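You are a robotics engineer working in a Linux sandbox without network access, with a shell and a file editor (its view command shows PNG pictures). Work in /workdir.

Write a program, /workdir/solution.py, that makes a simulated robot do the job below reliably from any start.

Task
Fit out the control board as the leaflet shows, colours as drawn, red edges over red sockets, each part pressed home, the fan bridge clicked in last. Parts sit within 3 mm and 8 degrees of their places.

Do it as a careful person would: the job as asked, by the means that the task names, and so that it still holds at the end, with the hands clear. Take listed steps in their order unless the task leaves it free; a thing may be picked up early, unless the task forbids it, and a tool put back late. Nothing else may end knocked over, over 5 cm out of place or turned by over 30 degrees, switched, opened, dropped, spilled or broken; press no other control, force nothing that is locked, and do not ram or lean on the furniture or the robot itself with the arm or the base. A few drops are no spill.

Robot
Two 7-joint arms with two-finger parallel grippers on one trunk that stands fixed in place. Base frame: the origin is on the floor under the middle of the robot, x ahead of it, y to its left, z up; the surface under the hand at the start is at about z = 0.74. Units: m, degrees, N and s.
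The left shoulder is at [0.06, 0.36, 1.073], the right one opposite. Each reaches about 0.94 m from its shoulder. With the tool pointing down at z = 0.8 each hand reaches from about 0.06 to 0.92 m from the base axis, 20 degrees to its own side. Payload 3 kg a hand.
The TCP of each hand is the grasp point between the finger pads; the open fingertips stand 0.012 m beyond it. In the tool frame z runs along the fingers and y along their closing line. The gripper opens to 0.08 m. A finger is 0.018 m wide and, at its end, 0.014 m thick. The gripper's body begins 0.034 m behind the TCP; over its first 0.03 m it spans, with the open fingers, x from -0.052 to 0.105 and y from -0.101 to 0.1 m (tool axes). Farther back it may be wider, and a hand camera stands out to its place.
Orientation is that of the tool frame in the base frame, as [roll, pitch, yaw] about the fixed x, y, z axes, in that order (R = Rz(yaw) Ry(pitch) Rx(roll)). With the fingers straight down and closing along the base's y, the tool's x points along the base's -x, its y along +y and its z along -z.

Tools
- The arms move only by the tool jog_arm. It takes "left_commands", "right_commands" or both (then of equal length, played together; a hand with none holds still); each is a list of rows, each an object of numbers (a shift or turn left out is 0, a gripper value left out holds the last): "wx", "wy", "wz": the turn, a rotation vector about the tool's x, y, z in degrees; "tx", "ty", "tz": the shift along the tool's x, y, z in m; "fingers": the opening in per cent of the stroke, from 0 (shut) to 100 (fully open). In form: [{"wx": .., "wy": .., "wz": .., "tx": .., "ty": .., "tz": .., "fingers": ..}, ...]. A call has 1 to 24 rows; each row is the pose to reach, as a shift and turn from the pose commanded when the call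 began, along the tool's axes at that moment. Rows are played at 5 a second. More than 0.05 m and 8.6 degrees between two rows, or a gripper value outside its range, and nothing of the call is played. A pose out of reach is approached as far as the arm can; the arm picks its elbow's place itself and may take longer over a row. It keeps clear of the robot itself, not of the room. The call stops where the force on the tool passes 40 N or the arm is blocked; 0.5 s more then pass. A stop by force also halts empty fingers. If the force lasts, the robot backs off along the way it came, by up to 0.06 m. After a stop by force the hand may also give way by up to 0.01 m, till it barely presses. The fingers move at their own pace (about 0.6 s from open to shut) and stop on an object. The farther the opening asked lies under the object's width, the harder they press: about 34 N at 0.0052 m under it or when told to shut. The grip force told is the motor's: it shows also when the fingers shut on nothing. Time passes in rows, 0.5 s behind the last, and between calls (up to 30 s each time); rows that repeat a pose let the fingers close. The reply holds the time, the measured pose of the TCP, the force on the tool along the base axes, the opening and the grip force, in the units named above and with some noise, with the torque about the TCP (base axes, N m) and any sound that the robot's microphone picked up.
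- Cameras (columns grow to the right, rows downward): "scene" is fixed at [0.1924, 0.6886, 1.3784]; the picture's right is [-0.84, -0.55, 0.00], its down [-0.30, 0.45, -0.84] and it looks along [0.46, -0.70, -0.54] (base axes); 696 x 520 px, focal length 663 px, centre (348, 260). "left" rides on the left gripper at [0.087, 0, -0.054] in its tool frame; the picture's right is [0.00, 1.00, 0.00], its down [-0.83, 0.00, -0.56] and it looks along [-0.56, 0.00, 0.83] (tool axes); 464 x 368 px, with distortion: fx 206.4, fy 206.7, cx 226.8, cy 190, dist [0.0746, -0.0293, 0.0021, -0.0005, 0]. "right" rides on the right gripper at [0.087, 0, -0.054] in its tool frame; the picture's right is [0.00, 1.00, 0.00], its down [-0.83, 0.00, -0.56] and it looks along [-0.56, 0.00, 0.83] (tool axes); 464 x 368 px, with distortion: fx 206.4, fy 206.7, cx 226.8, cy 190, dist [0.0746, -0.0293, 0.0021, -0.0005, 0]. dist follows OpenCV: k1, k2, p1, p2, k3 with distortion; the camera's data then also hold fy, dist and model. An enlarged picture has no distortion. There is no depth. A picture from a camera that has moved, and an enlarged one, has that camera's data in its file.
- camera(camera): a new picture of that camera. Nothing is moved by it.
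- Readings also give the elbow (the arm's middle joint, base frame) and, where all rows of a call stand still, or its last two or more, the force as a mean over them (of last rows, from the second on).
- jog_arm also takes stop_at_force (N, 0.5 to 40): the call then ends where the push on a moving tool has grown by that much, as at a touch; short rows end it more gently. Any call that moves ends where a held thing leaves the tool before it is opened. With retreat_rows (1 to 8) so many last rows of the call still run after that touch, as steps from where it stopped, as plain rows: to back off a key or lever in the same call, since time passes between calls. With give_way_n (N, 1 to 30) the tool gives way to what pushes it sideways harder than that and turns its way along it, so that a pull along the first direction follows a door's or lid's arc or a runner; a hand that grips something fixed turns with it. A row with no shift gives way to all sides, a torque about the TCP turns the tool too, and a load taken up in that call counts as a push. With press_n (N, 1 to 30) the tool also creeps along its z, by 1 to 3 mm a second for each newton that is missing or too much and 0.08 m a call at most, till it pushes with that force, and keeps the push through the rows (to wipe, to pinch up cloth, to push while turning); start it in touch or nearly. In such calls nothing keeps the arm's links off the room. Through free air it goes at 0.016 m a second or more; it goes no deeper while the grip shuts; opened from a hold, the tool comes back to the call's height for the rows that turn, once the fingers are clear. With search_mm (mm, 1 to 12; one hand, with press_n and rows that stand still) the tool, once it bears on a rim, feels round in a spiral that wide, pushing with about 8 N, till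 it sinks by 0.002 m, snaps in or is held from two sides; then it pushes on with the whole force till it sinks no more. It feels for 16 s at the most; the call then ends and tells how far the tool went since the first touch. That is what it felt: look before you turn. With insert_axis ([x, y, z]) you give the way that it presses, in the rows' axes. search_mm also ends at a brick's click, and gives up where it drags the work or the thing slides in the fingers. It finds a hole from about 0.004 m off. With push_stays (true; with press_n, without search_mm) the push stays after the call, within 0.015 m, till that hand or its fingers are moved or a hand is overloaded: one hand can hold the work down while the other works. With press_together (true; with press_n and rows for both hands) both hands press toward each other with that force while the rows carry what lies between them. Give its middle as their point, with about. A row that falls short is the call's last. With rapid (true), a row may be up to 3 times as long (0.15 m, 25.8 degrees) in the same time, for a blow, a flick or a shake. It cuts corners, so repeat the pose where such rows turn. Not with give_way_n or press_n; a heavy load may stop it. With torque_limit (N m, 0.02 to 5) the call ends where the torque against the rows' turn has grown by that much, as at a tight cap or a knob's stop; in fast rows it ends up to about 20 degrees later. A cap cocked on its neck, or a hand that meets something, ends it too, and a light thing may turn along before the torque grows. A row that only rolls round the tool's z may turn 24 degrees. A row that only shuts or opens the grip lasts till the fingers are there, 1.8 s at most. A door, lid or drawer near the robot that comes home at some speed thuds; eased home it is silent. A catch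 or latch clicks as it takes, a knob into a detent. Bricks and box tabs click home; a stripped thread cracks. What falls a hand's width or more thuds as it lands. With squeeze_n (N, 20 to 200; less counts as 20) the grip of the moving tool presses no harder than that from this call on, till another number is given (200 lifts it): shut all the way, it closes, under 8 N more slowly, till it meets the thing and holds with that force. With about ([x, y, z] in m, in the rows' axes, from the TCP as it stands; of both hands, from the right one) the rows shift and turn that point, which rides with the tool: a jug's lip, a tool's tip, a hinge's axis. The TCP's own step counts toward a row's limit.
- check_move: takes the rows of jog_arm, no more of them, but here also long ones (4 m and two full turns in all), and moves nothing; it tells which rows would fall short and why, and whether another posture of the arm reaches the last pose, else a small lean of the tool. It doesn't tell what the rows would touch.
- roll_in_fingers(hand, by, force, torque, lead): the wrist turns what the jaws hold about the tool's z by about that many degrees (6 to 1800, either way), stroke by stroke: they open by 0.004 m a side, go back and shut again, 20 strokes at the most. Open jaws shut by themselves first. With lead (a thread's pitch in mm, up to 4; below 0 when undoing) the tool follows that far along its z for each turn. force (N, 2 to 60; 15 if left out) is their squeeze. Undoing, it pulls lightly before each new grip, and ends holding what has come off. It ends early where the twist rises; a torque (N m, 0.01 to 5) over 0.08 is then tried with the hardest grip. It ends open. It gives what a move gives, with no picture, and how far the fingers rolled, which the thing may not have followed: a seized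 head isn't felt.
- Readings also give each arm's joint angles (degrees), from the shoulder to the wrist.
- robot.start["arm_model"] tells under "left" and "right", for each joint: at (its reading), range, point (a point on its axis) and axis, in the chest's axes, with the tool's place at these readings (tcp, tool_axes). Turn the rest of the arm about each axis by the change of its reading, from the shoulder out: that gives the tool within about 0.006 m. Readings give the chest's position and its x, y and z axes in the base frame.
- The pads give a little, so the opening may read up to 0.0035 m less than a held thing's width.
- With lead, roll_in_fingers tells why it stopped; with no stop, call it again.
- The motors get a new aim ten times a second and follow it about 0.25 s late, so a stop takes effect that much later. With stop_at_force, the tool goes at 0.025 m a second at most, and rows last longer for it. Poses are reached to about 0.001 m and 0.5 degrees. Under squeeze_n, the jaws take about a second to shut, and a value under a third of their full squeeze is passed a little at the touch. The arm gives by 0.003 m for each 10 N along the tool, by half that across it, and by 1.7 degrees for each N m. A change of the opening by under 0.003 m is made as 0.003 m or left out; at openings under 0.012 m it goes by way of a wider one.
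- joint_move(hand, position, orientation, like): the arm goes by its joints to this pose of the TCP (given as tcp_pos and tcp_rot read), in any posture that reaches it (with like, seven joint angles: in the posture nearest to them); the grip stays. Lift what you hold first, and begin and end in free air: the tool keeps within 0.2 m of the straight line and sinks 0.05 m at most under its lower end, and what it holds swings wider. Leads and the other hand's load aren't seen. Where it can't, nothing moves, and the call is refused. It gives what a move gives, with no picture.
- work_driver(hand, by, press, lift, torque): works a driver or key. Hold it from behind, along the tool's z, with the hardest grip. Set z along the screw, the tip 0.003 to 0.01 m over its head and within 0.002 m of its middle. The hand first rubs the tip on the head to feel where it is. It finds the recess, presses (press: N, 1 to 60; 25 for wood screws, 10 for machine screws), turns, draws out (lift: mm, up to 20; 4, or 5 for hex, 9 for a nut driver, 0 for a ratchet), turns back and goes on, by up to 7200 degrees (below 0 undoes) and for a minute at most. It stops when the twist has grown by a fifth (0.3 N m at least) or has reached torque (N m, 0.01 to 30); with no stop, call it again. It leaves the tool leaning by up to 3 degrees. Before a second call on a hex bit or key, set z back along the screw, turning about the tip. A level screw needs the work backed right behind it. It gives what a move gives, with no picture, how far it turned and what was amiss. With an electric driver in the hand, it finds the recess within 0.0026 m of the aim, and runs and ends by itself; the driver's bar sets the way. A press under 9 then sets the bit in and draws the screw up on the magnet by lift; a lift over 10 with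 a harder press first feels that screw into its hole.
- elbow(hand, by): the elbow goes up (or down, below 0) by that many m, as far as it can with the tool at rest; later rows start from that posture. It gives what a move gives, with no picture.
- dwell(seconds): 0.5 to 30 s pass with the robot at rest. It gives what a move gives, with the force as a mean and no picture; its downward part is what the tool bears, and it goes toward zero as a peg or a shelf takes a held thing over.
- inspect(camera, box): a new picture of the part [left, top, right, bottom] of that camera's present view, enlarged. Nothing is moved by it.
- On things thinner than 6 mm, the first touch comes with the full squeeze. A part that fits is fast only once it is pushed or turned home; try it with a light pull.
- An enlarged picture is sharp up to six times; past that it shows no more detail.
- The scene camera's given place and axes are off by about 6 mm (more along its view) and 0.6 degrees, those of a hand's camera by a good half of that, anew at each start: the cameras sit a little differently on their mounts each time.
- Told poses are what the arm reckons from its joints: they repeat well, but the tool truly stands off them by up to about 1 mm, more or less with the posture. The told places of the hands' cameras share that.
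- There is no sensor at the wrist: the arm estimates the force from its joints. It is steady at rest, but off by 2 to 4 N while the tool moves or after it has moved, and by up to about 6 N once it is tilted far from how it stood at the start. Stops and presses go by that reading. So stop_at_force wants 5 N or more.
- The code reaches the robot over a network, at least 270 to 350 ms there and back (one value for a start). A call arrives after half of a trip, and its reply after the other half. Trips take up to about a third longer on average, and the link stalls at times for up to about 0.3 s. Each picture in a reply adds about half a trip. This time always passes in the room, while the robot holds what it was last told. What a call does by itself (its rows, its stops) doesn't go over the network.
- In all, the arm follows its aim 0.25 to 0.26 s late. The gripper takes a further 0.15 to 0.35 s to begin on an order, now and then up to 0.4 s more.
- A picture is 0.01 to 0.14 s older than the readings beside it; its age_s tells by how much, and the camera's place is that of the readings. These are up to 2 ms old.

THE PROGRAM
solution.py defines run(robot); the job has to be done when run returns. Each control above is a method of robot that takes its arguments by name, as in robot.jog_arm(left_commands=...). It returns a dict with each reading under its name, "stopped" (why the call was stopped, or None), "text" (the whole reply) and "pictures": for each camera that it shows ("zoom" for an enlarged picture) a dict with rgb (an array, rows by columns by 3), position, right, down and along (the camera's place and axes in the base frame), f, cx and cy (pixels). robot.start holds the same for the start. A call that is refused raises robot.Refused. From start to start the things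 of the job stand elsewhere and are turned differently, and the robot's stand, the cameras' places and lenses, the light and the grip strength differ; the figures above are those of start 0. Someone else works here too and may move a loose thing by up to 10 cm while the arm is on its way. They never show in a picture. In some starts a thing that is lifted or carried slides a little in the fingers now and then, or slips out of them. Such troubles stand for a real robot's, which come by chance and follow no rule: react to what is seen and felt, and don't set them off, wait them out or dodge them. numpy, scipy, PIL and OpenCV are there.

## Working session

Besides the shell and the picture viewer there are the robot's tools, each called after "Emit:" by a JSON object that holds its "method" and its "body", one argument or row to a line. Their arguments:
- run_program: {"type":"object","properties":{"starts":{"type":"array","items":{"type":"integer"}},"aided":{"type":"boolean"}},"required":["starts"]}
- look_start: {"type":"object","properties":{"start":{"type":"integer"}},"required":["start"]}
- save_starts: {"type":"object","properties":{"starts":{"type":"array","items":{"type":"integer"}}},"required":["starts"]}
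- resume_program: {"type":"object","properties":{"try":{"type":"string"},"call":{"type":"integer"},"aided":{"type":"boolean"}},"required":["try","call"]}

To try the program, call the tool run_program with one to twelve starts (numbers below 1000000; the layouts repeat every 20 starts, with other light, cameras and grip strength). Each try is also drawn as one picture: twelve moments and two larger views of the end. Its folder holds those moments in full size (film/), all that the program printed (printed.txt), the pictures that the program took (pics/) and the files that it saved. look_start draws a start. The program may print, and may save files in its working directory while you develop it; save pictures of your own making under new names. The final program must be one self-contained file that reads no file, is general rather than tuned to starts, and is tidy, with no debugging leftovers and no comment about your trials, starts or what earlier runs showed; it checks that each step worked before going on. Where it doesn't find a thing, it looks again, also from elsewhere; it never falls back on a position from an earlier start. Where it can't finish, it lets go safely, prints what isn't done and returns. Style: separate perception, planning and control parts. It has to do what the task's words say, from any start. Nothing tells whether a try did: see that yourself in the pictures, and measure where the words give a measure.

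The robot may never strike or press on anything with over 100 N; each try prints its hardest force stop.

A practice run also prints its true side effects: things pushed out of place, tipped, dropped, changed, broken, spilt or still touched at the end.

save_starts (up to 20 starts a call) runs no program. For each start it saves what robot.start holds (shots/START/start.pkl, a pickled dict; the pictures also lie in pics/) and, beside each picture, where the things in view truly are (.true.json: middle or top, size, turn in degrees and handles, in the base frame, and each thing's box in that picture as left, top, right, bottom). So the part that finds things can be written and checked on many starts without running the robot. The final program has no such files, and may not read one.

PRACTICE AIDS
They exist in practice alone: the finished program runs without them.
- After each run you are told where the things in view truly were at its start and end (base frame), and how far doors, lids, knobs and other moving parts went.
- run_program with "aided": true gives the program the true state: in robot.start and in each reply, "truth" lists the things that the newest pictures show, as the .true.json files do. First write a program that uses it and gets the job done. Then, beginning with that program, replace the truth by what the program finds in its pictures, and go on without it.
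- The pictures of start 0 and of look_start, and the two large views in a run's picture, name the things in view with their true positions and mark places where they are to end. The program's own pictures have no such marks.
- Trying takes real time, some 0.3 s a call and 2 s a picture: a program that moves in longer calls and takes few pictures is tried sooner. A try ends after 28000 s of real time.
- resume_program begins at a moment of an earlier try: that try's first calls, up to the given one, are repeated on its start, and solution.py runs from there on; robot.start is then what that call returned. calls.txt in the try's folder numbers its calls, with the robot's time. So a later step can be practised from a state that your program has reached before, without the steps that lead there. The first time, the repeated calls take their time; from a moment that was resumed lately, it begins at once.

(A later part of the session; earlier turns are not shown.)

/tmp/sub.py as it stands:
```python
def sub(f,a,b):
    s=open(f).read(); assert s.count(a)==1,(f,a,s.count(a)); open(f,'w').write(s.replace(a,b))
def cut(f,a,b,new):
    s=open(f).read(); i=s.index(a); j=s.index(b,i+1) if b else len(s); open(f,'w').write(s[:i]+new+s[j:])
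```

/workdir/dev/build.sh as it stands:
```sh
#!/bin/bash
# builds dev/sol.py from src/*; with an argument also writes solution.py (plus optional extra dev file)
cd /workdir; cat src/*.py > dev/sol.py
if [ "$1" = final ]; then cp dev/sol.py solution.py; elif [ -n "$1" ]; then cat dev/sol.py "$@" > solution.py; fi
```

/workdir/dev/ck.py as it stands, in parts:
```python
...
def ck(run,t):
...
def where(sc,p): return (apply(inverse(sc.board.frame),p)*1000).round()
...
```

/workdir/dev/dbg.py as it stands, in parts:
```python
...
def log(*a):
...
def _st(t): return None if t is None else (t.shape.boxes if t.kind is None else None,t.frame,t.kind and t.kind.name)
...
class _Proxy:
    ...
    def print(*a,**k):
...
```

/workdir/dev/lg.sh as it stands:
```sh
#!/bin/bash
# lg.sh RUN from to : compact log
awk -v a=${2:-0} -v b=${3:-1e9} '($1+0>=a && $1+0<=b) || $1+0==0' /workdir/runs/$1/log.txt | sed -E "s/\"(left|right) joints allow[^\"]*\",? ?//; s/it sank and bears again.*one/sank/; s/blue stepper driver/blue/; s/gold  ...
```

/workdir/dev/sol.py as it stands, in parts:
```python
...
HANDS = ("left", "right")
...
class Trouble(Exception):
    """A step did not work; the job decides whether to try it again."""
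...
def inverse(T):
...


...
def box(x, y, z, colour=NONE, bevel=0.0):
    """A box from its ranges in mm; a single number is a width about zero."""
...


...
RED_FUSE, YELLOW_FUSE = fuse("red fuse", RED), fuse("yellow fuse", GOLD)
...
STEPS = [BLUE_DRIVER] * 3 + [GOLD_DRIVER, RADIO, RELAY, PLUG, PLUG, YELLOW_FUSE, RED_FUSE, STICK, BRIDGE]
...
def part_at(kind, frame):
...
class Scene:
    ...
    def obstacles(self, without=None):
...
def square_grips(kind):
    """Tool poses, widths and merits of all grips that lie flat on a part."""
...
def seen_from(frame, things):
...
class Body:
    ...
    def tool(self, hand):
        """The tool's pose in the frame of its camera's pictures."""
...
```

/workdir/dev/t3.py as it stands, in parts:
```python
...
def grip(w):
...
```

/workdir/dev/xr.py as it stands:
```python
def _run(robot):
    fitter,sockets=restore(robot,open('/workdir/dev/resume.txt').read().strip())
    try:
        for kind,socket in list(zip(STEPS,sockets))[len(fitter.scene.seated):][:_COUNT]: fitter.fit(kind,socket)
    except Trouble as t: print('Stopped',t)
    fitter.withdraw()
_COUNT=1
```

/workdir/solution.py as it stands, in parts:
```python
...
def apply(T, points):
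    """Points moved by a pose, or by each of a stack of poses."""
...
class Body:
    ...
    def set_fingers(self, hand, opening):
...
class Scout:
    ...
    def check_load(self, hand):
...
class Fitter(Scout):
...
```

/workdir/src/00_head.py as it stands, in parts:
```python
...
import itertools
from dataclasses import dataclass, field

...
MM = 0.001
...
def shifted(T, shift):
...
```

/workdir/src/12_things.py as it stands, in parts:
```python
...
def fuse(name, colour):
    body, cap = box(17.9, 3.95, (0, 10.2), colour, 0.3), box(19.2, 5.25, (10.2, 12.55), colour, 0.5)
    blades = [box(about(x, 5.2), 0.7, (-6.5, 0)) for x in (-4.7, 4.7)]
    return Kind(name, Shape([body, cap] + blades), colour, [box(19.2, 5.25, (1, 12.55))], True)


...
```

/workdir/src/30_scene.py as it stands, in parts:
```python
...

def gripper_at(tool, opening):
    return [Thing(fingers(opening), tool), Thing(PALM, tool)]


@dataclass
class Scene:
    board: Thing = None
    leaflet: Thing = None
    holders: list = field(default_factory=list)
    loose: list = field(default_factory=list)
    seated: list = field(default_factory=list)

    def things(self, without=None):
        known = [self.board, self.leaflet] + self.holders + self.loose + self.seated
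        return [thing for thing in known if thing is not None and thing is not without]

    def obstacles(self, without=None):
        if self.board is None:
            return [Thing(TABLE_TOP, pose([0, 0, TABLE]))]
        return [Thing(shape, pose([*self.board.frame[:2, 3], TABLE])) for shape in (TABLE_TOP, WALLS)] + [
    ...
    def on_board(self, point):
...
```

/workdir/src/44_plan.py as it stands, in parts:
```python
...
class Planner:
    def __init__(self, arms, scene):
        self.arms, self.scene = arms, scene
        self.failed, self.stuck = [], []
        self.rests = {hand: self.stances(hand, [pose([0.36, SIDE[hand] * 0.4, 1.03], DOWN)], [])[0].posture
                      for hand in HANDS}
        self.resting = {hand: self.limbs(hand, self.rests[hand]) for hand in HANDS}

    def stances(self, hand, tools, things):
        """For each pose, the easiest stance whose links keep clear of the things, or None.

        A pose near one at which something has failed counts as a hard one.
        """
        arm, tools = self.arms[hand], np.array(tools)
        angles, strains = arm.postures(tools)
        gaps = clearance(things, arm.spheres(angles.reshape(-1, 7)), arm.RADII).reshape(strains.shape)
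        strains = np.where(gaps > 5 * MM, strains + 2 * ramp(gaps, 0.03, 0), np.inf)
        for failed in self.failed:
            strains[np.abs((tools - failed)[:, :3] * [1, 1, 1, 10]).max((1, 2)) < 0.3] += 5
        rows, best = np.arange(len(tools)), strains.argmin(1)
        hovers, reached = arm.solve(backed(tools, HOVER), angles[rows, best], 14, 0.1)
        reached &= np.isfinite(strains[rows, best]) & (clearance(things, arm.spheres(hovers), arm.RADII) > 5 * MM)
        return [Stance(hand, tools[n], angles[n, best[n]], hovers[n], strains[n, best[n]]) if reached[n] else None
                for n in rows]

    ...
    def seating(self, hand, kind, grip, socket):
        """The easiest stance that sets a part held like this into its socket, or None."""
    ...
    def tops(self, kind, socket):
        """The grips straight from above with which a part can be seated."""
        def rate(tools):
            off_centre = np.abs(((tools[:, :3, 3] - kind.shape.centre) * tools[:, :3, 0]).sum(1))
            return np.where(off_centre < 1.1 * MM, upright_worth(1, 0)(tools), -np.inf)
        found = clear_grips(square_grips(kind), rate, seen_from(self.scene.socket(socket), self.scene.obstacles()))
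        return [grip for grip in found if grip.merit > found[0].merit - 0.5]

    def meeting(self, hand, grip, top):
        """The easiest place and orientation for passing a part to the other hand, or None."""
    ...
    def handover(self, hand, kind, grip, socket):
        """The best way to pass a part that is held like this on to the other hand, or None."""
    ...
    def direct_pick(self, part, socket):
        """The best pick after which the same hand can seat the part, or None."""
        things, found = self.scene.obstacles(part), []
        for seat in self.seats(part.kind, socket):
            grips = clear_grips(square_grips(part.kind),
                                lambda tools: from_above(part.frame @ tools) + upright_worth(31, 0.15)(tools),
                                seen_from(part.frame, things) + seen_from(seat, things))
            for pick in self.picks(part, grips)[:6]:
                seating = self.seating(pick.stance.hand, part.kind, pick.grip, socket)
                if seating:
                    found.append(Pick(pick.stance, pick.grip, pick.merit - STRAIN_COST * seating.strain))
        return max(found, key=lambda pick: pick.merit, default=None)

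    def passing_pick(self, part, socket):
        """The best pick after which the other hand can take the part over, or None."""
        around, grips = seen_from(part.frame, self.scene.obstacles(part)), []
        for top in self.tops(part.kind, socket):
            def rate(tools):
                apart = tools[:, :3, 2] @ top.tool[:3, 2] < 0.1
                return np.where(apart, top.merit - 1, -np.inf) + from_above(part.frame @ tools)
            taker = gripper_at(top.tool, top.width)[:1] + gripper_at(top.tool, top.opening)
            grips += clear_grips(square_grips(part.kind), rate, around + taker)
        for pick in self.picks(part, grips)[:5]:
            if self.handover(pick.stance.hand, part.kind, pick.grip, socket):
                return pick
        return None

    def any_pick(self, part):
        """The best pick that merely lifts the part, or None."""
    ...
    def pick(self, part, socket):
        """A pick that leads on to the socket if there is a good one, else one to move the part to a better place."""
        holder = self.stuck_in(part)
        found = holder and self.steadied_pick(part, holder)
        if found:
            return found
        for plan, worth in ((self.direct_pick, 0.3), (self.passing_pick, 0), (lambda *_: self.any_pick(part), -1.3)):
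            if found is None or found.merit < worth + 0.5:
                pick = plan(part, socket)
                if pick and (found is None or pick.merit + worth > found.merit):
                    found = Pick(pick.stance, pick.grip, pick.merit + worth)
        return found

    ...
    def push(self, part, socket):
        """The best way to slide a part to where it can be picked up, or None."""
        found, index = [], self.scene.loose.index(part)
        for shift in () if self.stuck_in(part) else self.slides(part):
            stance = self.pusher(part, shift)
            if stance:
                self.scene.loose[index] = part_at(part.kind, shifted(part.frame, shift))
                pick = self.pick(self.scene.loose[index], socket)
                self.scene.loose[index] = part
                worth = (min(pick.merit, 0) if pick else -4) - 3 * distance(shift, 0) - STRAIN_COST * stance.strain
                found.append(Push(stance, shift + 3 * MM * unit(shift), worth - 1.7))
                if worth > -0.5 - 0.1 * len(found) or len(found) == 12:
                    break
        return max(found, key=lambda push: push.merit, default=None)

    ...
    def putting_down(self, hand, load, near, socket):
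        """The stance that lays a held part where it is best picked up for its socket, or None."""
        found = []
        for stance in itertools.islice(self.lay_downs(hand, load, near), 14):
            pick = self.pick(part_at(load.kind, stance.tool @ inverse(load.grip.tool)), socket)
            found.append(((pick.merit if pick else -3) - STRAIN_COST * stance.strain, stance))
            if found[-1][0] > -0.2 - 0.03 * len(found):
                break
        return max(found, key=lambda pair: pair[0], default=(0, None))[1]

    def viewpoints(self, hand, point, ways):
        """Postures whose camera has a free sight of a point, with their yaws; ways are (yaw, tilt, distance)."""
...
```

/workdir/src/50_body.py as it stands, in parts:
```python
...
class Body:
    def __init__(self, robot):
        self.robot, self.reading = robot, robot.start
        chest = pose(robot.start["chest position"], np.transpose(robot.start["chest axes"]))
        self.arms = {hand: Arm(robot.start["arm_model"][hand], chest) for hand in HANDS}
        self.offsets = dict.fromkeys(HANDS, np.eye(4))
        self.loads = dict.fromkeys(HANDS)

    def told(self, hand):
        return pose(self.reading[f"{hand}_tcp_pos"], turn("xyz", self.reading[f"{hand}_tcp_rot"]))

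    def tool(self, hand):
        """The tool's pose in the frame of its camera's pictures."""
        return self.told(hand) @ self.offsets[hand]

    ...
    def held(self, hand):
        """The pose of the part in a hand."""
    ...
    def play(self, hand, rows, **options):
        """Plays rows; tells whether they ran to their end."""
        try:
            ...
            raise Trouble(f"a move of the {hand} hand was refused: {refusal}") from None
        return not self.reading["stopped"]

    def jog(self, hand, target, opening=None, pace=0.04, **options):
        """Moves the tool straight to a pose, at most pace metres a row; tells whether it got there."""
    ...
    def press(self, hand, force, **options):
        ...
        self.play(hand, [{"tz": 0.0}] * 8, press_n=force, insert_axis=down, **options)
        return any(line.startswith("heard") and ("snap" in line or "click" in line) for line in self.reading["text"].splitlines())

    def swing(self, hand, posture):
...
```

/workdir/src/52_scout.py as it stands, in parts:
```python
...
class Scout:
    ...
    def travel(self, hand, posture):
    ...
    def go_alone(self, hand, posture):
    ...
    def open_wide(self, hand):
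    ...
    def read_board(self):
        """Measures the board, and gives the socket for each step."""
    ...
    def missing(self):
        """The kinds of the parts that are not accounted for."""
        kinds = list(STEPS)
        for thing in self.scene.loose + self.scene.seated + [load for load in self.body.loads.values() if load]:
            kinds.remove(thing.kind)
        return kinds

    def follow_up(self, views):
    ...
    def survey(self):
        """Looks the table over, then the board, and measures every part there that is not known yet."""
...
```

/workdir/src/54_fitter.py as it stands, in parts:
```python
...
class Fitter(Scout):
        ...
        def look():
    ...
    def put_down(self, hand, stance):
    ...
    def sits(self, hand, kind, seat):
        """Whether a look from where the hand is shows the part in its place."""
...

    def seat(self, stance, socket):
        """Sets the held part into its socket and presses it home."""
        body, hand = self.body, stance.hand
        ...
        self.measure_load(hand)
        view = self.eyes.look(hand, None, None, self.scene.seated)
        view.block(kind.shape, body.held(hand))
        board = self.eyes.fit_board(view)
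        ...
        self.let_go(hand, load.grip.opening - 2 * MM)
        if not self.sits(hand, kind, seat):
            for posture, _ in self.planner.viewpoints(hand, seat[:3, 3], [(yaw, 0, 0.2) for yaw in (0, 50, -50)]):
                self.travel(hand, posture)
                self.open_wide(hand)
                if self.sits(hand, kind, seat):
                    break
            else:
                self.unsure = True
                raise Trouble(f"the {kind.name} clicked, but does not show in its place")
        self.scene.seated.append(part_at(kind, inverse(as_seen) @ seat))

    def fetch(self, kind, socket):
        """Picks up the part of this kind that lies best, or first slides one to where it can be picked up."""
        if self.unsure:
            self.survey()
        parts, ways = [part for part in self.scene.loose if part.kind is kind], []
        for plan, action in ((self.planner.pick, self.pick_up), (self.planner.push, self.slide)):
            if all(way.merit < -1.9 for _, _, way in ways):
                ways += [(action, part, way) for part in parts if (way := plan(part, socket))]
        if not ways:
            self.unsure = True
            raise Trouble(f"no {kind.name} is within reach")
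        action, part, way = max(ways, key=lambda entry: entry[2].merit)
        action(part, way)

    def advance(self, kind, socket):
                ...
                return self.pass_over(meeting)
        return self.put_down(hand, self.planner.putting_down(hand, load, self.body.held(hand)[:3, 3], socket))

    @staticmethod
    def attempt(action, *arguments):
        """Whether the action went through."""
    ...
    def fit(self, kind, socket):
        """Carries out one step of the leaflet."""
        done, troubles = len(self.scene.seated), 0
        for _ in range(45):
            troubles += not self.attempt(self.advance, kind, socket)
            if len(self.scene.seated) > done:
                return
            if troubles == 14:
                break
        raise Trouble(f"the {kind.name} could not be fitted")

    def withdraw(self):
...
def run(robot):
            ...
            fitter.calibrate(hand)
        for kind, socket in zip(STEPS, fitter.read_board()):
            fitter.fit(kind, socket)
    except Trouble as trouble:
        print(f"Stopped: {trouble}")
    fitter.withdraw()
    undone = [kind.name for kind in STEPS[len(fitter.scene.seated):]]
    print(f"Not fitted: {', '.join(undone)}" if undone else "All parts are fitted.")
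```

View /workdir/v/a.png

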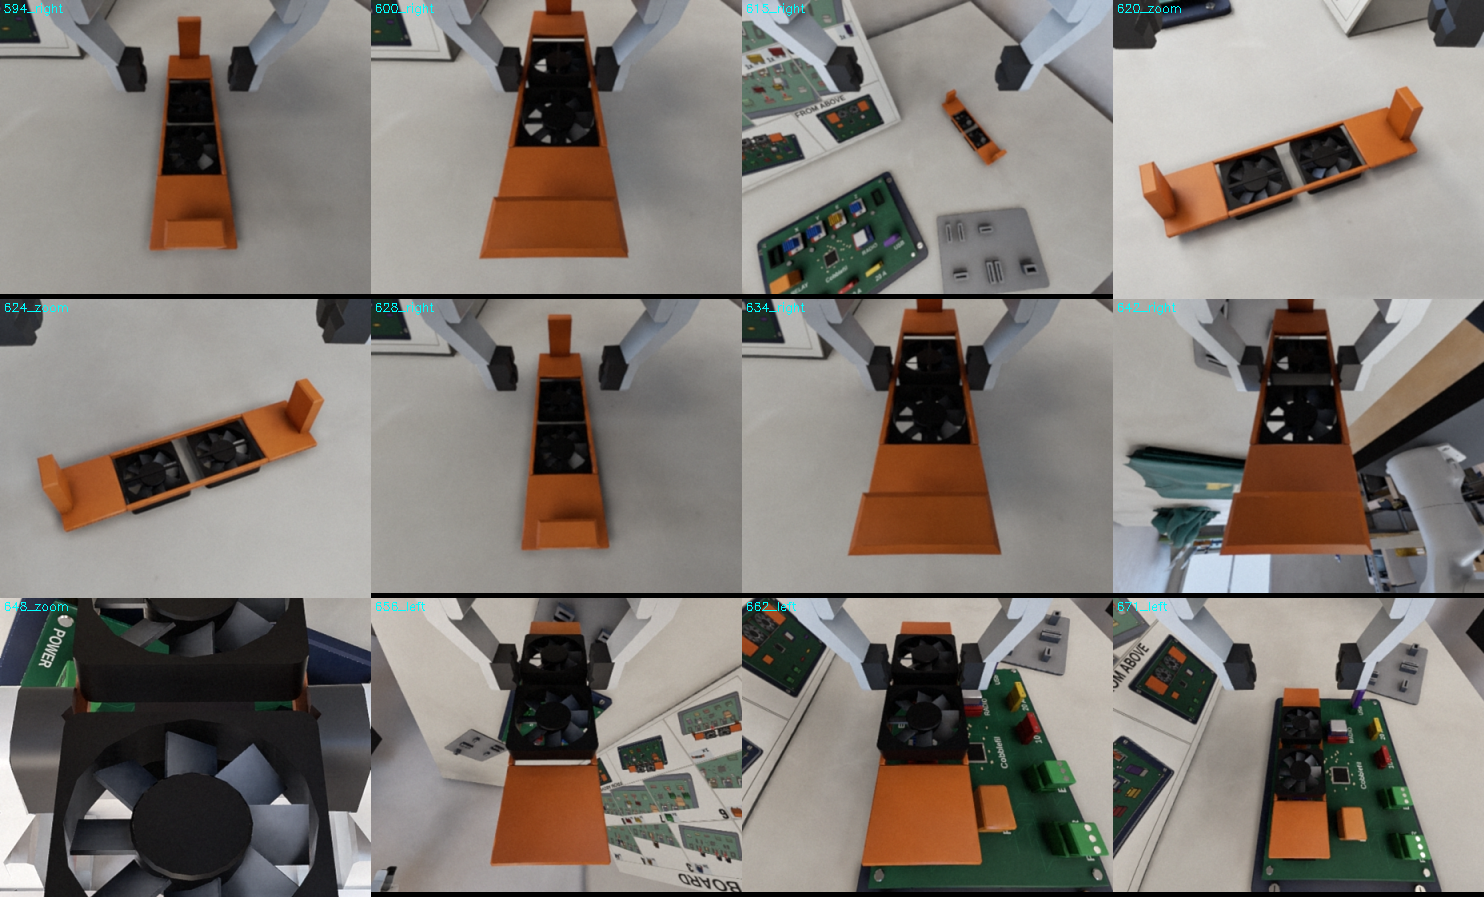

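```bash
cd /workdir; for r in 033 035 036; do echo == $r; cat runs/${r}_*/printed.txt | grep Trouble | sed -E 's/(blue|gold) stepper driver|terminal plug|relay|radio module|(red|yellow) fuse|firmware stick/X/; s/left|right/H/' | sort | uniq -c | sort -rn; done; grep -B3 "no free way" runs/035_*/log.txt | cut -c1-170 | head -40
```

```text
== 033
     12 Trouble: no free way for the H hand.
     11 Trouble: the X has shifted in the fingers.
      5 Trouble: the X slipped out of the fingers.
      4 Trouble: the X did not click home.
      3 Trouble: the X is stuck in its holder.
      2 Trouble: the X is no longer where it was.
      1 Trouble: no X is within reach.
== 035
    103 Trouble: the X slipped out of the fingers.
     36 Trouble: no X is within reach.
     26 Trouble: the X has shifted in the fingers.
     10 Trouble: the X is no longer where it was.
      6 Trouble: the H hand got no hold of the X.
      5 Trouble: the X did not click home.
      2 Trouble: the fan bridge slipped out of the fingers.
      1 Trouble: the X has turned in the fingers.
      1 Trouble: the X does not show between the fingers.
      1 Trouble: no free way for the H hand.
== 036
     14 Trouble: the X has shifted in the fingers.
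      8 Trouble: the X slipped out of the fingers.
      4 Trouble: the X did not click home.
      4 Trouble: no free way for the H hand.
      2 Trouble: the fan bridge slipped out of the fingers.
      1 Trouble: the X is stuck in its holder.
runs/035_start107/log.txt- 266.2 PRINT Trouble: the blue stepper driver slipped out of the fingers.
runs/035_start107/log.txt- 266.2 SURVEY 1
runs/035_start107/log.txt- 266.2    swing ['heard: thud, thud']
runs/035_start107/log.txt: 298.3 PRINT Trouble: no free way for the left hand.
```

```bash
cd /workdir; grep -l "no free way" runs/033_*/log.txt runs/034*/log.txt; grep -B2 "no free way" runs/033_*/log.txt | cut -c6-190 | head -50; dev/lg.sh 035_start107 240 320 200
```

```text
runs/033_start76/log.txt
runs/033_start80/log.txt
runs/033_start89/log.txt
033_start76/log.txt- 828.0    REFUSED it found no way there; nothing moved
033_start76/log.txt- 828.0    swing right False 58 [ 31.  74.   8.  33.   3.  69. -81.] None
033_start76/log.txt: 828.0 PRINT Trouble: no free way for the right hand.

033_start76/log.txt- 828.0    REFUSED it found no way there; nothing moved
033_start76/log.txt- 828.0    swing right False 58 [ 31.  74.   8.  33.   3.  69. -81.] None
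033_start76/log.txt: 828.0 PRINT Trouble: no free way for the right hand.

033_start76/log.txt- 828.0    REFUSED it found no way there; nothing moved
033_start76/log.txt- 828.0    swing right False 58 [ 31.  74.   8.  33.   3.  69. -81.] None
033_start76/log.txt: 828.0 PRINT Trouble: no free way for the right hand.

033_start76/log.txt- 828.0    REFUSED it found no way there; nothing moved
033_start76/log.txt- 828.0    swing right False 58 [ 31.  74.   8.  33.   3.  69. -81.] None
033_start76/log.txt: 828.0 PRINT Trouble: no free way for the right hand.

033_start80/log.txt-1207.0    REFUSED it found no way there; nothing moved
033_start80/log.txt-1207.0    swing right False 58 [ 32.  77.   7.  28.   3.  71. -81.] None
033_start80/log.txt:1207.0 PRINT Trouble: no free way for the right hand.

033_start80/log.txt-1207.0    REFUSED it found no way there; nothing moved
033_start80/log.txt-1207.0    swing right False 58 [ 32.  77.   7.  28.   3.  71. -81.] None
033_start80/log.txt:1207.0 PRINT Trouble: no free way for the right hand.

033_start80/log.txt-1207.0    REFUSED it found no way there; nothing moved
033_start80/log.txt-1207.0    swing right False 58 [ 32.  77.   7.  28.   3.  71. -81.] None
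033_start80/log.txt:1207.0 PRINT Trouble: no free way for the right hand.

033_start80/log.txt-1207.0    REFUSED it found no way there; nothing moved
033_start80/log.txt-1207.0    swing right False 58 [ 32.  77.   7.  28.   3.  71. -81.] None
033_start80/log.txt:1207.0 PRINT Trouble: no free way for the right hand.

033_start89/log.txt- 971.8    REFUSED it found no way there; nothing moved
033_start89/log.txt- 971.8    swing right False 58 [ 32.  76.   7.  29.   3.  71. -80.] None
033_start89/log.txt: 971.8 PRINT Trouble: no free way for the right hand.

033_start89/log.txt- 971.8    REFUSED it found no way there; nothing moved
033_start89/log.txt- 971.8    swing right False 58 [ 32.  76.   7.  29.   3.  71. -80.] None
033_start89/log.txt: 971.8 PRINT Trouble: no free way for the right hand.

033_start89/log.txt- 971.8    REFUSED it found no way there; nothing moved
033_start89/log.txt- 971.8    swing right False 58 [ 32.  76.   7.  29.   3.  71. -80.] None
033_start89/log.txt: 971.8 PRINT Trouble: no free way for the right hand.

033_start89/log.txt- 971.8    REFUSED it found no way there; nothing moved
033_start89/log.txt- 971.8    swing right False 58 [ 32.  76.   7.  29.   3.  71. -80.] None
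033_start89/log.txt: 971.8 PRINT Trouble: no free way for the right hand.
 245.1   closed right 0.0112 42.9 [-1.7, 0.2, -0.6]
 251.8   hand OK o018 s0.77 c0.78 [-0.6  0.1 -0.6] [-0.8  0.5 -0. ] T err [1.6 0.8 1. ] tilt 72/71
 266.2    swing right False 45 [ 28.  22.  12. 122.  -9.  36.  47.] stopped (right hand): the held thing left the tool; the commanded pose is now the measured one
 266.2   SLIP at [-160.   12.  128.]
 266.2 PRINT Trouble: the blue slipped out of the fingers.
 266.2 SURVEY 1
 266.2    swing ['heard: thud, thud']
 298.3 PRINT Trouble: no free way for the left hand.
 298.3 SURVEY 1
```

```bash
cd /workdir; cat > /tmp/e1.py <<'E'
import sys; sys.path.insert(0,'/tmp')
from sub import *
P='src/44_plan.py'; F='src/54_fitter.py'
sub('src/00_head.py','from dataclasses import dataclass, field','from dataclasses import dataclass, field, replace')
sub(P,'''        self.failed, self.stuck = [], []
''','''        self.failed, self.stuck, self.put_downs = [], [], 0
''')
sub(P,'''    def stances(self, hand, tools, things):
''','''    def without(self, part):
        """A planner for the scene as it will be once a loose part has left its place."""
        planner = copy.copy(self)
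        planner.scene = replace(self.scene, loose=[other for other in self.scene.loose if other is not part])
        return planner

    def stances(self, hand, tools, things):
''')
sub(P,'''        return [grip for grip in found if grip.merit > found[0].merit - 0.5]
''','''        return [grip for grip in found
                if grip.merit > max(other.merit for other in found if abs(other.width - grip.width) < 2 * MM) - 0.5]
''')
sub(P,'''                seating = self.seating(pick.stance.hand, part.kind, pick.grip, socket)
''','''                seating = self.without(part).seating(pick.stance.hand, part.kind, pick.grip, socket)
''')
sub(P,'''        around, grips = seen_from(part.frame, self.scene.obstacles(part)), []
        for top in self.tops(part.kind, socket):
''','''        around, later, grips = seen_from(part.frame, self.scene.obstacles(part)), self.without(part), []
        for top in later.tops(part.kind, socket):
''')
sub(P,'''            if self.handover(pick.stance.hand, part.kind, pick.grip, socket):
''','''            if later.handover(pick.stance.hand, part.kind, pick.grip, socket):
''')
sub(P,'''        """A pick that leads on to the socket if there is a good one, else one to move the part to a better place."""
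''','''        """A pick that leads on to the socket if there is a good one, else one to move the part to a better place.

        The more often a part has been moved, the less is expected of moving it again.
        """
''')
sub(P,'''        for plan, worth in ((self.direct_pick, 0.3), (self.passing_pick, 0), (lambda *_: self.any_pick(part), -1.3)):
''','''        for plan, worth in ((self.direct_pick, 0.3), (self.passing_pick, 0),
                            (lambda *_: self.any_pick(part), -1.3 - 0.5 * self.put_downs)):
''')
sub(P,'''        found, index = [], self.scene.loose.index(part)
''','''        found = []
''')
sub(P,'''                self.scene.loose[index] = part_at(part.kind, shifted(part.frame, shift))
                pick = self.pick(self.scene.loose[index], socket)
                self.scene.loose[index] = part
''','''                pick = self.without(part).pick(part_at(part.kind, shifted(part.frame, shift)), socket)
''')
E
python /tmp/e1.py; grep -n "settled\|def twins\|def near" -r src | head; sed -n 1,60p src/10_shape.py | head -5; cat dev/dv.py | head -20
```

```text
src/32_eyes.py:145:        return part_at(kind, settled(kind, match.frame))
src/32_eyes.py:157:def settled(kind, frame):
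src/24_search.py:107:    def near(self, view, frame, hold, span=2):
src/24_search.py:118:    def twins(self, frame):

# ======================================================================================
# Shapes
# ======================================================================================

import pickle,glob,sys,time
from sol import *
np.set_printoptions(precision=2,suppress=True,linewidth=200)
def load(f,corr=None,bal=(1,1,1)):
    r=pickle.load(open(f,'rb')); p=list(r['pictures'].values())[0]
    v=View(p,corr,bal); v.rep=r; v.name=f.split('/')[-1][:-4]
    if 'tool' in r: v.tool=pose(*r['tool'])
    return v
def img(v): return np.clip(v.rgb[:,:,::-1]*255,0,255).astype(np.uint8).copy()
def rect(v,T,xr,yr,z,s=5,grid=10):
    xs=np.arange(xr[0],xr[1],1/s); ys=np.arange(yr[1],yr[0],-1/s)
    P=np.stack(list(np.meshgrid(xs,ys))+[np.full((len(ys),len(xs)),z)],-1)*MM
    im=cv2.remap(img(v),v.pixels(P,T).astype(np.float32),None,cv2.INTER_CUBIC)
    o=im.copy()
    for x in np.arange(np.ceil(xr[0]/grid)*grid,xr[1],grid):
        u=int((x-xr[0])*s); cv2.line(o,(u,0),(u,len(ys)),(255,255,0),1); cv2.putText(im,'%d'%x,(u,10),0,0.35,(0,255,255),1)
    for y in np.arange(np.ceil(yr[0]/grid)*grid,yr[1],grid):
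        u=int((yr[1]-y)*s); cv2.line(o,(0,u),(len(xs),u),(255,255,0),1); cv2.putText(im,'%d'%y,(0,u),0,0.35,(0,255,255),1)
    return cv2.addWeighted(im,0.75,o,0.25,0)
def overlay(v,items,s=1.5,im=None,col=(255,255,0)):
```

```bash
cd /workdir; cat > /tmp/e2.py <<'E'
import sys; sys.path.insert(0,'/tmp')
from sub import *
P='src/44_plan.py'; F='src/54_fitter.py'; B='src/50_body.py'; S='src/30_scene.py'
sub(P,'''        return [grip for grip in found
                if grip.merit > max(other.merit for other in found if abs(other.width - grip.width) < 2 * MM) - 0.5]
''','''        return [grip for grip in found if grip.merit > found[0].merit - max(0.5, 0.7 * self.put_downs)]
''')
sub(P,'''        """The grips straight from above with which a part can be seated."""
''','''        """The grips straight from above with which a part can be seated; poor ones only if it was put down in vain."""
''')
sub(F,'''        return self.put_down(hand, self.planner.putting_down(hand, load, self.body.held(hand)[:3, 3], socket))
''','''        stance = self.planner.putting_down(hand, load, self.body.held(hand)[:3, 3], socket)
        self.planner.put_downs += 1
        return self.put_down(hand, stance)
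''')
sub(F,'''        """Picks up the part of this kind that lies best, or first slides one to where it can be picked up."""
        if self.unsure:
            self.survey()
        parts, ways = [part for part in self.scene.loose if part.kind is kind], []
''','''        """Picks up the part of this kind that lies best, or first slides one to where it can be picked up.

        A part that lies on the board comes first, as it may be in the way of the others.
        """
        if self.unsure:
            self.survey()
        parts, ways = [part for part in self.scene.loose if part.kind is kind], []
''')
sub(F,'''        action, part, way = max(ways, key=lambda entry: entry[2].merit)
''','''        action, part, way = max(ways, key=lambda entry: entry[2].merit + 2 * self.scene.on_board(entry[1].middle))
''')
sub(F,'''        if not self.sits(hand, kind, seat):
            for posture, _ in self.planner.viewpoints(hand, seat[:3, 3], [(yaw, 0, 0.2) for yaw in (0, 50, -50)]):
                self.travel(hand, posture)
                self.open_wide(hand)
                if self.sits(hand, kind, seat):
                    break
            else:
                self.unsure = True
                raise Trouble(f"the {kind.name} clicked, but does not show in its place")
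        self.scene.seated.append(part_at(kind, inverse(as_seen) @ seat))
''','''        if not self.sits(hand, kind, seat) and not self.sits_at_second_look(hand, kind, seat):
            self.unsure = True
            raise Trouble(f"the {kind.name} clicked, but does not show in its place")
        self.scene.seated[socket] = part_at(kind, inverse(as_seen) @ seat)

    def check_seated(self):
        """After a part was heard coming out of its socket, finds out which it was."""
        for socket, part in list(self.scene.seated.items()):
            if not self.sits_at_second_look("right", part.kind, part.frame):
                print(f"The {part.kind.name} has come out again.")
                del self.scene.seated[socket]
                self.unsure = True
        self.body.popped = False
''')
sub(F,'''    def seat(self, stance, socket):
''','''    def sits_at_second_look(self, hand, kind, seat):
        """The same for looks from well above and from several sides."""
        for posture, _ in self.planner.viewpoints(hand, seat[:3, 3], [(yaw, 0, 0.2) for yaw in (0, 50, -50)]):
            self.go_alone(hand, posture)
            self.open_wide(hand)
            if self.sits(hand, kind, seat):
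                return True
        return False

    def seat(self, stance, socket):
''')
sub(F,'''        view = self.eyes.look(hand, None, None, self.scene.seated)
''','''        view = self.eyes.look(hand, None, None, self.scene.seated.values())
''')
sub(F,'''        done, troubles = len(self.scene.seated), 0
        for _ in range(45):
            troubles += not self.attempt(self.advance, kind, socket)
            if len(self.scene.seated) > done:
                return
            if troubles == 14:
                break
        raise Trouble(f"the {kind.name} could not be fitted")
''','''        troubles = self.planner.put_downs = 0
        for _ in range(45):
            troubles += not self.attempt(self.advance, kind, socket)
            if socket in self.scene.seated:
                return
            if troubles == 14:
                break
        raise Trouble(f"the {kind.name} could not be fitted")

    def fit_out(self):
        """Carries out the leaflet's steps in their order, and again where a part has come out meanwhile."""
        steps = list(zip(STEPS, self.read_board()))
        for _ in range(2 * len(steps)):
            undone = [(kind, socket) for kind, socket in steps if socket not in self.scene.seated]
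            if undone:
                self.fit(*undone[0])
            if self.body.popped:
                self.check_seated()
''')
sub(F,'''        for kind, socket in zip(STEPS, fitter.read_board()):
            fitter.fit(kind, socket)
''','''        fitter.fit_out()
''')
sub(F,'''    undone = [kind.name for kind in STEPS[len(fitter.scene.seated):]]
''','''    undone = [kind.name for kind in besides(fitter.scene.seated.values())]
''')
sub(S,'''    seated: list = field(default_factory=list)
''','''    seated: dict = field(default_factory=dict)
''')
sub(S,'''        known = [self.board, self.leaflet] + self.holders + self.loose + self.seated
''','''        known = [self.board, self.leaflet, *self.holders, *self.loose, *self.seated.values()]
''')
sub(S,'''def gripper_at(tool, opening):
''','''def besides(parts):
    """The kinds of the job's parts other than these."""
    kinds = list(STEPS)
    for part in parts:
        kinds.remove(part.kind)
    return kinds


def gripper_at(tool, opening):
''')
sub(S,'''class Scene:
''','''class Scene:
    """The things on the table; the seated parts are kept under the numbers of their sockets."""
''')
sub('src/52_scout.py','''        kinds = list(STEPS)
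        for thing in self.scene.loose + self.scene.seated + [load for load in self.body.loads.values() if load]:
            kinds.remove(thing.kind)
        return kinds
''','''        return besides([*self.scene.loose, *self.scene.seated.values(), *filter(None, self.body.loads.values())])
''')
sub(B,'''        self.loads = dict.fromkeys(HANDS)

''','''        self.loads = dict.fromkeys(HANDS)
        self.popped = False

    def heard(self, *sounds):
        lines = self.reading["text"].splitlines()
        return any(line.startswith("heard") and sound in line for line in lines for sound in sounds)

''')
sub(B,'''        return not self.reading["stopped"]

    def jog(''','''        self.popped |= self.heard("pop")
        return not self.reading["stopped"]

    def jog(''')
sub(B,'''        return any(line.startswith("heard") and ("snap" in line or "click" in line) for line in self.reading["text"].splitlines())
''','''        return self.heard("snap", "click")
''')
E
python /tmp/e2.py; grep -n "seated" src/*.py dev/dbg.py dev/ck.py dev/xr.py | cut -c1-170
```

```text
src/30_scene.py:36:    """The things on the table; the seated parts are kept under the numbers of their sockets."""
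src/30_scene.py:41:    seated: dict = field(default_factory=dict)
src/30_scene.py:44:        known = [self.board, self.leaflet, *self.holders, *self.loose, *self.seated.values()]
src/44_plan.py:121:        """The grips straight from above with which a part can be seated; poor ones only if it was put down in vain."""
src/52_scout.py:151:        return besides([*self.scene.loose, *self.scene.seated.values(), *filter(None, self.body.loads.values())])
src/54_fitter.py:193:        view = self.eyes.look(hand, None, None, self.scene.seated.values())
src/54_fitter.py:218:        self.scene.seated[socket] = part_at(kind, inverse(as_seen) @ seat)
src/54_fitter.py:220:    def check_seated(self):
src/54_fitter.py:222:        for socket, part in list(self.scene.seated.items()):
src/54_fitter.py:225:                del self.scene.seated[socket]
src/54_fitter.py:279:            if socket in self.scene.seated:
src/54_fitter.py:289:            undone = [(kind, socket) for kind, socket in steps if socket not in self.scene.seated]
src/54_fitter.py:293:                self.check_seated()
src/54_fitter.py:319:    undone = [kind.name for kind in besides(fitter.scene.seated.values())]
dev/dbg.py:112:      board=_st(sc.board),leaflet=_st(sc.leaflet),holders=[_st(t) for t in sc.holders],loose=[_st(t) for t in sc.loose],seated=[_st(t) for t in sc.seated],
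dev/dbg.py:134:    sc.board,sc.leaflet=_ut(d['board']),_ut(d['leaflet']); sc.holders,sc.loose,sc.seated=([_ut(t) for t in d[k]] for k in ('holders','loose','seated'))
dev/ck.py:7:    sc=Scene(_ut(d['board']),_ut(d['leaflet']),*([_ut(t) for t in d[k]] for k in ('holders','loose','seated')))
dev/xr.py:4:        for kind,socket in list(zip(STEPS,sockets))[len(fitter.scene.seated):][:_COUNT]: fitter.fit(kind,socket)
```

```bash
cd /workdir; cat > /tmp/e3.py <<'E'
import sys; sys.path.insert(0,'/tmp')
from sub import *
sub('dev/dbg.py','seated=[_st(t) for t in sc.seated]','seated=[_st(t) for t in sc.seated.values()]')
sub('dev/dbg.py',"""for k in ('holders','loose','seated'))
""","""for k in ('holders','loose','seated')); sc.seated=dict(zip(d['sockets'],sc.seated))
""")
sub('dev/ck.py',"""for k in ('holders','loose','seated')))
""","""for k in ('holders','loose','seated'))); sc.seated=dict(zip(d['sockets'],sc.seated))
""")
E
python /tmp/e3.py; dev/build.sh; cd dev; export OMP_NUM_THREADS=1; cat > t52.py <<'E'
from ck import *
import sys
for run,t in (('035_start113',435.6),('035_start112',3138.5),('035_start112',3506.6),('035_start108',2227.1),('035_start114',2666.2)):
  for pd in (0,1,2):
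    pl,sc,loads,d=ck(run,t); pl.put_downs=pd
    n=len(sc.seated); kind=STEPS[n]; socket=d['sockets'][n]
    for part in [p for p in sc.loose if p.kind is kind]:
        t0=time.time(); p=pl.pick(part,socket)
        print(run,t,pd,kind.name,where(sc,part.middle),p and (round(p.merit,2),(p.grip.tool[:3,3]*1000).round(1),p.grip.tool[:3,2].round(2),round(p.grip.width,4)),'%.1fs'%(time.time()-t0))
E
python t52.py
```

```text
035_start113 435.6 0 blue stepper driver [ -66. -199.    9.] (np.float64(-0.87), array([11.2,  0. , 16. ]), array([-0.97,  0.  ,  0.26]), np.float64(0.0128)) 1.0s
035_start113 435.6 0 blue stepper driver [-4. 34. 32.] (np.float64(-0.99), array([12.5,  0. , 18.2]), array([-0.97,  0.  , -0.26]), np.float64(0.0128)) 1.4s
035_start113 435.6 1 blue stepper driver [ -66. -199.    9.] (np.float64(-1.37), array([11.2,  0. , 16. ]), array([-0.97,  0.  ,  0.26]), np.float64(0.0128)) 0.7s
035_start113 435.6 1 blue stepper driver [-4. 34. 32.] (np.float64(-1.26), array([14. ,  0. ,  5.2]), array([-1.,  0., -0.]), np.float64(0.023)) 0.7s
035_start113 435.6 2 blue stepper driver [ -66. -199.    9.] (np.float64(-1.87), array([11.2,  0. , 16. ]), array([-0.97,  0.  ,  0.26]), np.float64(0.0128)) 0.7s
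035_start113 435.6 2 blue stepper driver [-4. 34. 32.] (np.float64(-1.26), array([14. ,  0. ,  5.2]), array([-1.,  0., -0.]), np.float64(0.023)) 0.8s
035_start112 3138.5 0 red fuse [147.  13.   3.] (np.float64(-1.15), array([ 0. , 12.5,  4.8]), array([ 0., -1.,  0.]), np.float64(0.0192)) 0.6s
035_start112 3138.5 1 red fuse [147.  13.   3.] (np.float64(-1.65), array([ 0. , 12.5,  4.8]), array([ 0., -1.,  0.]), np.float64(0.0192)) 0.6s
035_start112 3138.5 2 red fuse [147.  13.   3.] (np.float64(-1.9), array([ 0. , 11. , -3.2]), array([ 0., -1.,  0.]), np.float64(0.0192)) 1.4s
035_start112 3506.6 0 red fuse [-320. -102.    3.] (np.float64(-1.27), array([  0. , -12.5,   4.8]), array([0., 1., 0.]), np.float64(0.0192)) 0.5s
035_start112 3506.6 1 red fuse [-320. -102.    3.] (np.float64(-1.77), array([  0. , -12.5,   4.8]), array([0., 1., 0.]), np.float64(0.0192)) 0.5s
035_start112 3506.6 2 red fuse [-320. -102.    3.] (np.float64(-2.27), array([  0. , -12.5,   4.8]), array([0., 1., 0.]), np.float64(0.0192)) 0.6s
035_start108 2227.1 0 yellow fuse [-380.   32.    3.] (np.float64(-1.28), array([  0. , -12.5,   4.8]), array([0., 1., 0.]), np.float64(0.0192)) 0.7s
035_start108 2227.1 1 yellow fuse [-380.   32.    3.] (np.float64(-1.78), array([  0. , -12.5,   4.8]), array([0., 1., 0.]), np.float64(0.0192)) 0.6s
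035_start108 2227.1 2 yellow fuse [-380.   32.    3.] (np.float64(-2.28), array([  0. , -12.5,   4.8]), array([0., 1., 0.]), np.float64(0.0192)) 0.6s
035_start114 2666.2 0 red fuse [225.  14.   3.] (np.float64(-1.26), array([  0. , -12.5,   4.8]), array([0., 1., 0.]), np.float64(0.0192)) 0.5s
035_start114 2666.2 1 red fuse [225.  14.   3.] (np.float64(-1.76), array([  0. , -12.5,   4.8]), array([0., 1., 0.]), np.float64(0.0192)) 0.5s
035_start114 2666.2 2 red fuse [225.  14.   3.] (np.float64(-2.26), array([  0. , -12.5,   4.8]), array([0., 1., 0.]), np.float64(0.0192)) 0.6s
```

```bash
cd /workdir/dev; export OMP_NUM_THREADS=1; cat > t53.py <<'E'
from ck import *
import sys
base=box(19.2, 5.25, (1, 12.55))
for name,holds in (('now',[base]),('0',[box(19.2, 5.25, (0, 12.55))]),('two',[base,box(17.9,5.25,(-1,4))])):
  print('==',name)
  for k in (RED_FUSE,YELLOW_FUSE): k.holds=holds
  square_grips.cache_clear()
  for run,t in (('035_start112',3138.5),('035_start112',3506.6),('035_start108',2227.1),('035_start108',2296.3),('035_start114',2666.2),('035_start114',2767.8),('035_start101',2687.9),('035_start112',2996.6),('035_start112',2692.8)):
    pl,sc,loads,d=ck(run,t); pl.put_downs=2
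    n=len(sc.seated); kind=STEPS[n]; socket=d['sockets'][n]
    for part in [p for p in sc.loose if p.kind is kind]:
        t0=time.time(); p=pl.pick(part,socket)
        print(run,t,kind.name,where(sc,part.middle),part.frame[2,:3].round(3),p and (round(float(p.merit),2),(p.grip.tool[:3,3]*1000).round(1),p.grip.tool[:3,2].round(2),round(float(p.grip.width),4)))
E
python t53.py
```

```text
== now
035_start112 3138.5 red fuse [147.  13.   3.] [-0.    1.   -0.01] (-1.9, array([ 0. , 11. , -3.2]), array([ 0., -1.,  0.]), 0.0192)
035_start112 3506.6 red fuse [-320. -102.    3.] [-0. -1. -0.] (-2.27, array([  0. , -12.5,   4.8]), array([0., 1., 0.]), 0.0192)
035_start108 2227.1 yellow fuse [-380.   32.    3.] [-0.01 -1.   -0.02] (-2.28, array([  0. , -12.5,   4.8]), array([0., 1., 0.]), 0.0192)
035_start108 2296.3 yellow fuse [-378.  -25.    3.] [ 0.   -1.   -0.01] (-2.25, array([  0. , -12.5,   4.8]), array([0., 1., 0.]), 0.0192)
035_start114 2666.2 red fuse [225.  14.   3.] [ 0. -1. -0.] (-2.26, array([  0. , -12.5,   4.8]), array([0., 1., 0.]), 0.0192)
035_start114 2767.8 red fuse [402. -65.   3.] [ 0. -1. -0.] (-2.25, array([  0. , -12.5,   4.8]), array([0., 1., 0.]), 0.0192)
035_start101 2687.9 red fuse [263.  54.   3.] [-0.   -1.   -0.01] (-2.25, array([  0. , -12.5,   4.8]), array([0., 1., 0.]), 0.0192)
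035_start112 2996.6 red fuse [243. -54.  15.] [-0. -0.  1.] (1.12, array([-0. ,  0. , 17.8]), array([ 0.,  0., -1.]), 0.0053)
035_start112 2692.8 yellow fuse [ 191. -110.   16.] [-0. -0.  1.] (1.12, array([-0. ,  0. , 17.8]), array([ 0.,  0., -1.]), 0.0053)
== 0
035_start112 3138.5 red fuse [147.  13.   3.] [-0.    1.   -0.01] (-1.45, array([ 0. , 12.5, -1.7]), array([ 0., -1.,  0.]), 0.0192)
035_start112 3506.6 red fuse [-320. -102.    3.] [-0. -1. -0.] (-1.82, array([  0. , -11. ,  -1.7]), array([0., 1., 0.]), 0.0192)
035_start108 2227.1 yellow fuse [-380.   32.    3.] [-0.01 -1.   -0.02] (-1.04, array([  0. , -11. ,  -3.7]), array([0., 1., 0.]), 0.0192)
035_start108 2296.3 yellow fuse [-378.  -25.    3.] [ 0.   -1.   -0.01] (-1.01, array([  0. , -11. ,  -3.7]), array([0., 1., 0.]), 0.0192)
035_start114 2666.2 red fuse [225.  14.   3.] [ 0. -1. -0.] (-1.8, array([  0. , -11. ,  -1.7]), array([0., 1., 0.]), 0.0192)
035_start114 2767.8 red fuse [402. -65.   3.] [ 0. -1. -0.] (-1.79, array([  0. , -11. ,  -1.7]), array([0., 1., 0.]), 0.0192)
035_start101 2687.9 red fuse [263.  54.   3.] [-0.   -1.   -0.01] (-1.78, array([  0. , -11. ,  -1.7]), array([0., 1., 0.]), 0.0192)
035_start112 2996.6 red fuse [243. -54.  15.] [-0. -0.  1.] (1.18, array([-0. ,  0. , 17.3]), array([ 0.,  0., -1.]), 0.0053)
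035_start112 2692.8 yellow fuse [ 191. -110.   16.] [-0. -0.  1.] (1.18, array([-0. ,  0. , 17.3]), array([ 0.,  0., -1.]), 0.0053)
== two
035_start112 3138.5 red fuse [147.  13.   3.] [-0.    1.   -0.01] (-1.77, array([ 0. , 11. , -4.5]), array([ 0., -1.,  0.]), 0.0179)
035_start112 3506.6 red fuse [-320. -102.    3.] [-0. -1. -0.] (-1.81, array([  0. , -11. ,  -4.5]), array([0., 1., 0.]), 0.0179)
035_start108 2227.1 yellow fuse [-380.   32.    3.] [-0.01 -1.   -0.02] (-1.07, array([  0. , -11. ,  -4.5]), array([0., 1., 0.]), 0.0179)
035_start108 2296.3 yellow fuse [-378.  -25.    3.] [ 0.   -1.   -0.01] (-1.06, array([  0. , -11. ,  -4.5]), array([0., 1., 0.]), 0.0179)
035_start114 2666.2 red fuse [225.  14.   3.] [ 0. -1. -0.] (-1.81, array([  0. , -11. ,  -4.5]), array([0., 1., 0.]), 0.0179)
035_start114 2767.8 red fuse [402. -65.   3.] [ 0. -1. -0.] (-1.81, array([  0. , -11. ,  -4.5]), array([0., 1., 0.]), 0.0179)
035_start101 2687.9 red fuse [263.  54.   3.] [-0.   -1.   -0.01] (-1.81, array([  0. , -11. ,  -4.5]), array([0., 1., 0.]), 0.0179)
035_start112 2996.6 red fuse [243. -54.  15.] [-0. -0.  1.] (1.12, array([-0. ,  0. , 17.8]), array([ 0.,  0., -1.]), 0.0053)
035_start112 2692.8 yellow fuse [ 191. -110.   16.] [-0. -0.  1.] (1.12, array([-0. ,  0. , 17.8]), array([ 0.,  0., -1.]), 0.0053)
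```

```bash
cd /workdir; python - <<'E'
import sys; sys.path.insert(0,'/tmp')
from sub import *
sub('src/12_things.py','[box(19.2, 5.25, (1, 12.55))]','[box(19.2, 5.25, (0, 12.55))]')
E
cat > dev/stress2.py <<'E'
_done=set(); _seat0=Fitter.seat
def _seat(self,stance,socket):
    hand=stance.hand; b=self.body
    if socket not in _done and b.loads[hand].kind is RED_FUSE:
        _done.add(socket)
        rng=np.random.default_rng(int(b.reading['time']*1000))
        tool=b.tool(hand).copy(); tool[:3,3]=apply(self.scene.board.frame,[rng.uniform(0.12,0.16),rng.uniform(-0.06,0.06),0.075])
        s=self.planner.stances(hand,[tool],self.scene.obstacles())[0]
        if s:
            self.go_alone(hand,s.posture)
            log('DROP',b.loads[hand].kind.name)
            b.set_fingers(hand,b.loads[hand].grip.width+0.012); b.set_fingers(hand,0); self.check_load(hand)
    r=_seat0(self,stance,socket)
    if socket==10: b.popped=True; log('POPTEST')
    return r
Fitter.seat=_seat
E
dev/build.sh dev/dbg.py; cat dev/stress2.py >> solution.py; python -c "import ast;ast.parse(open('solution.py').read())"
```

```text
(no output)
```

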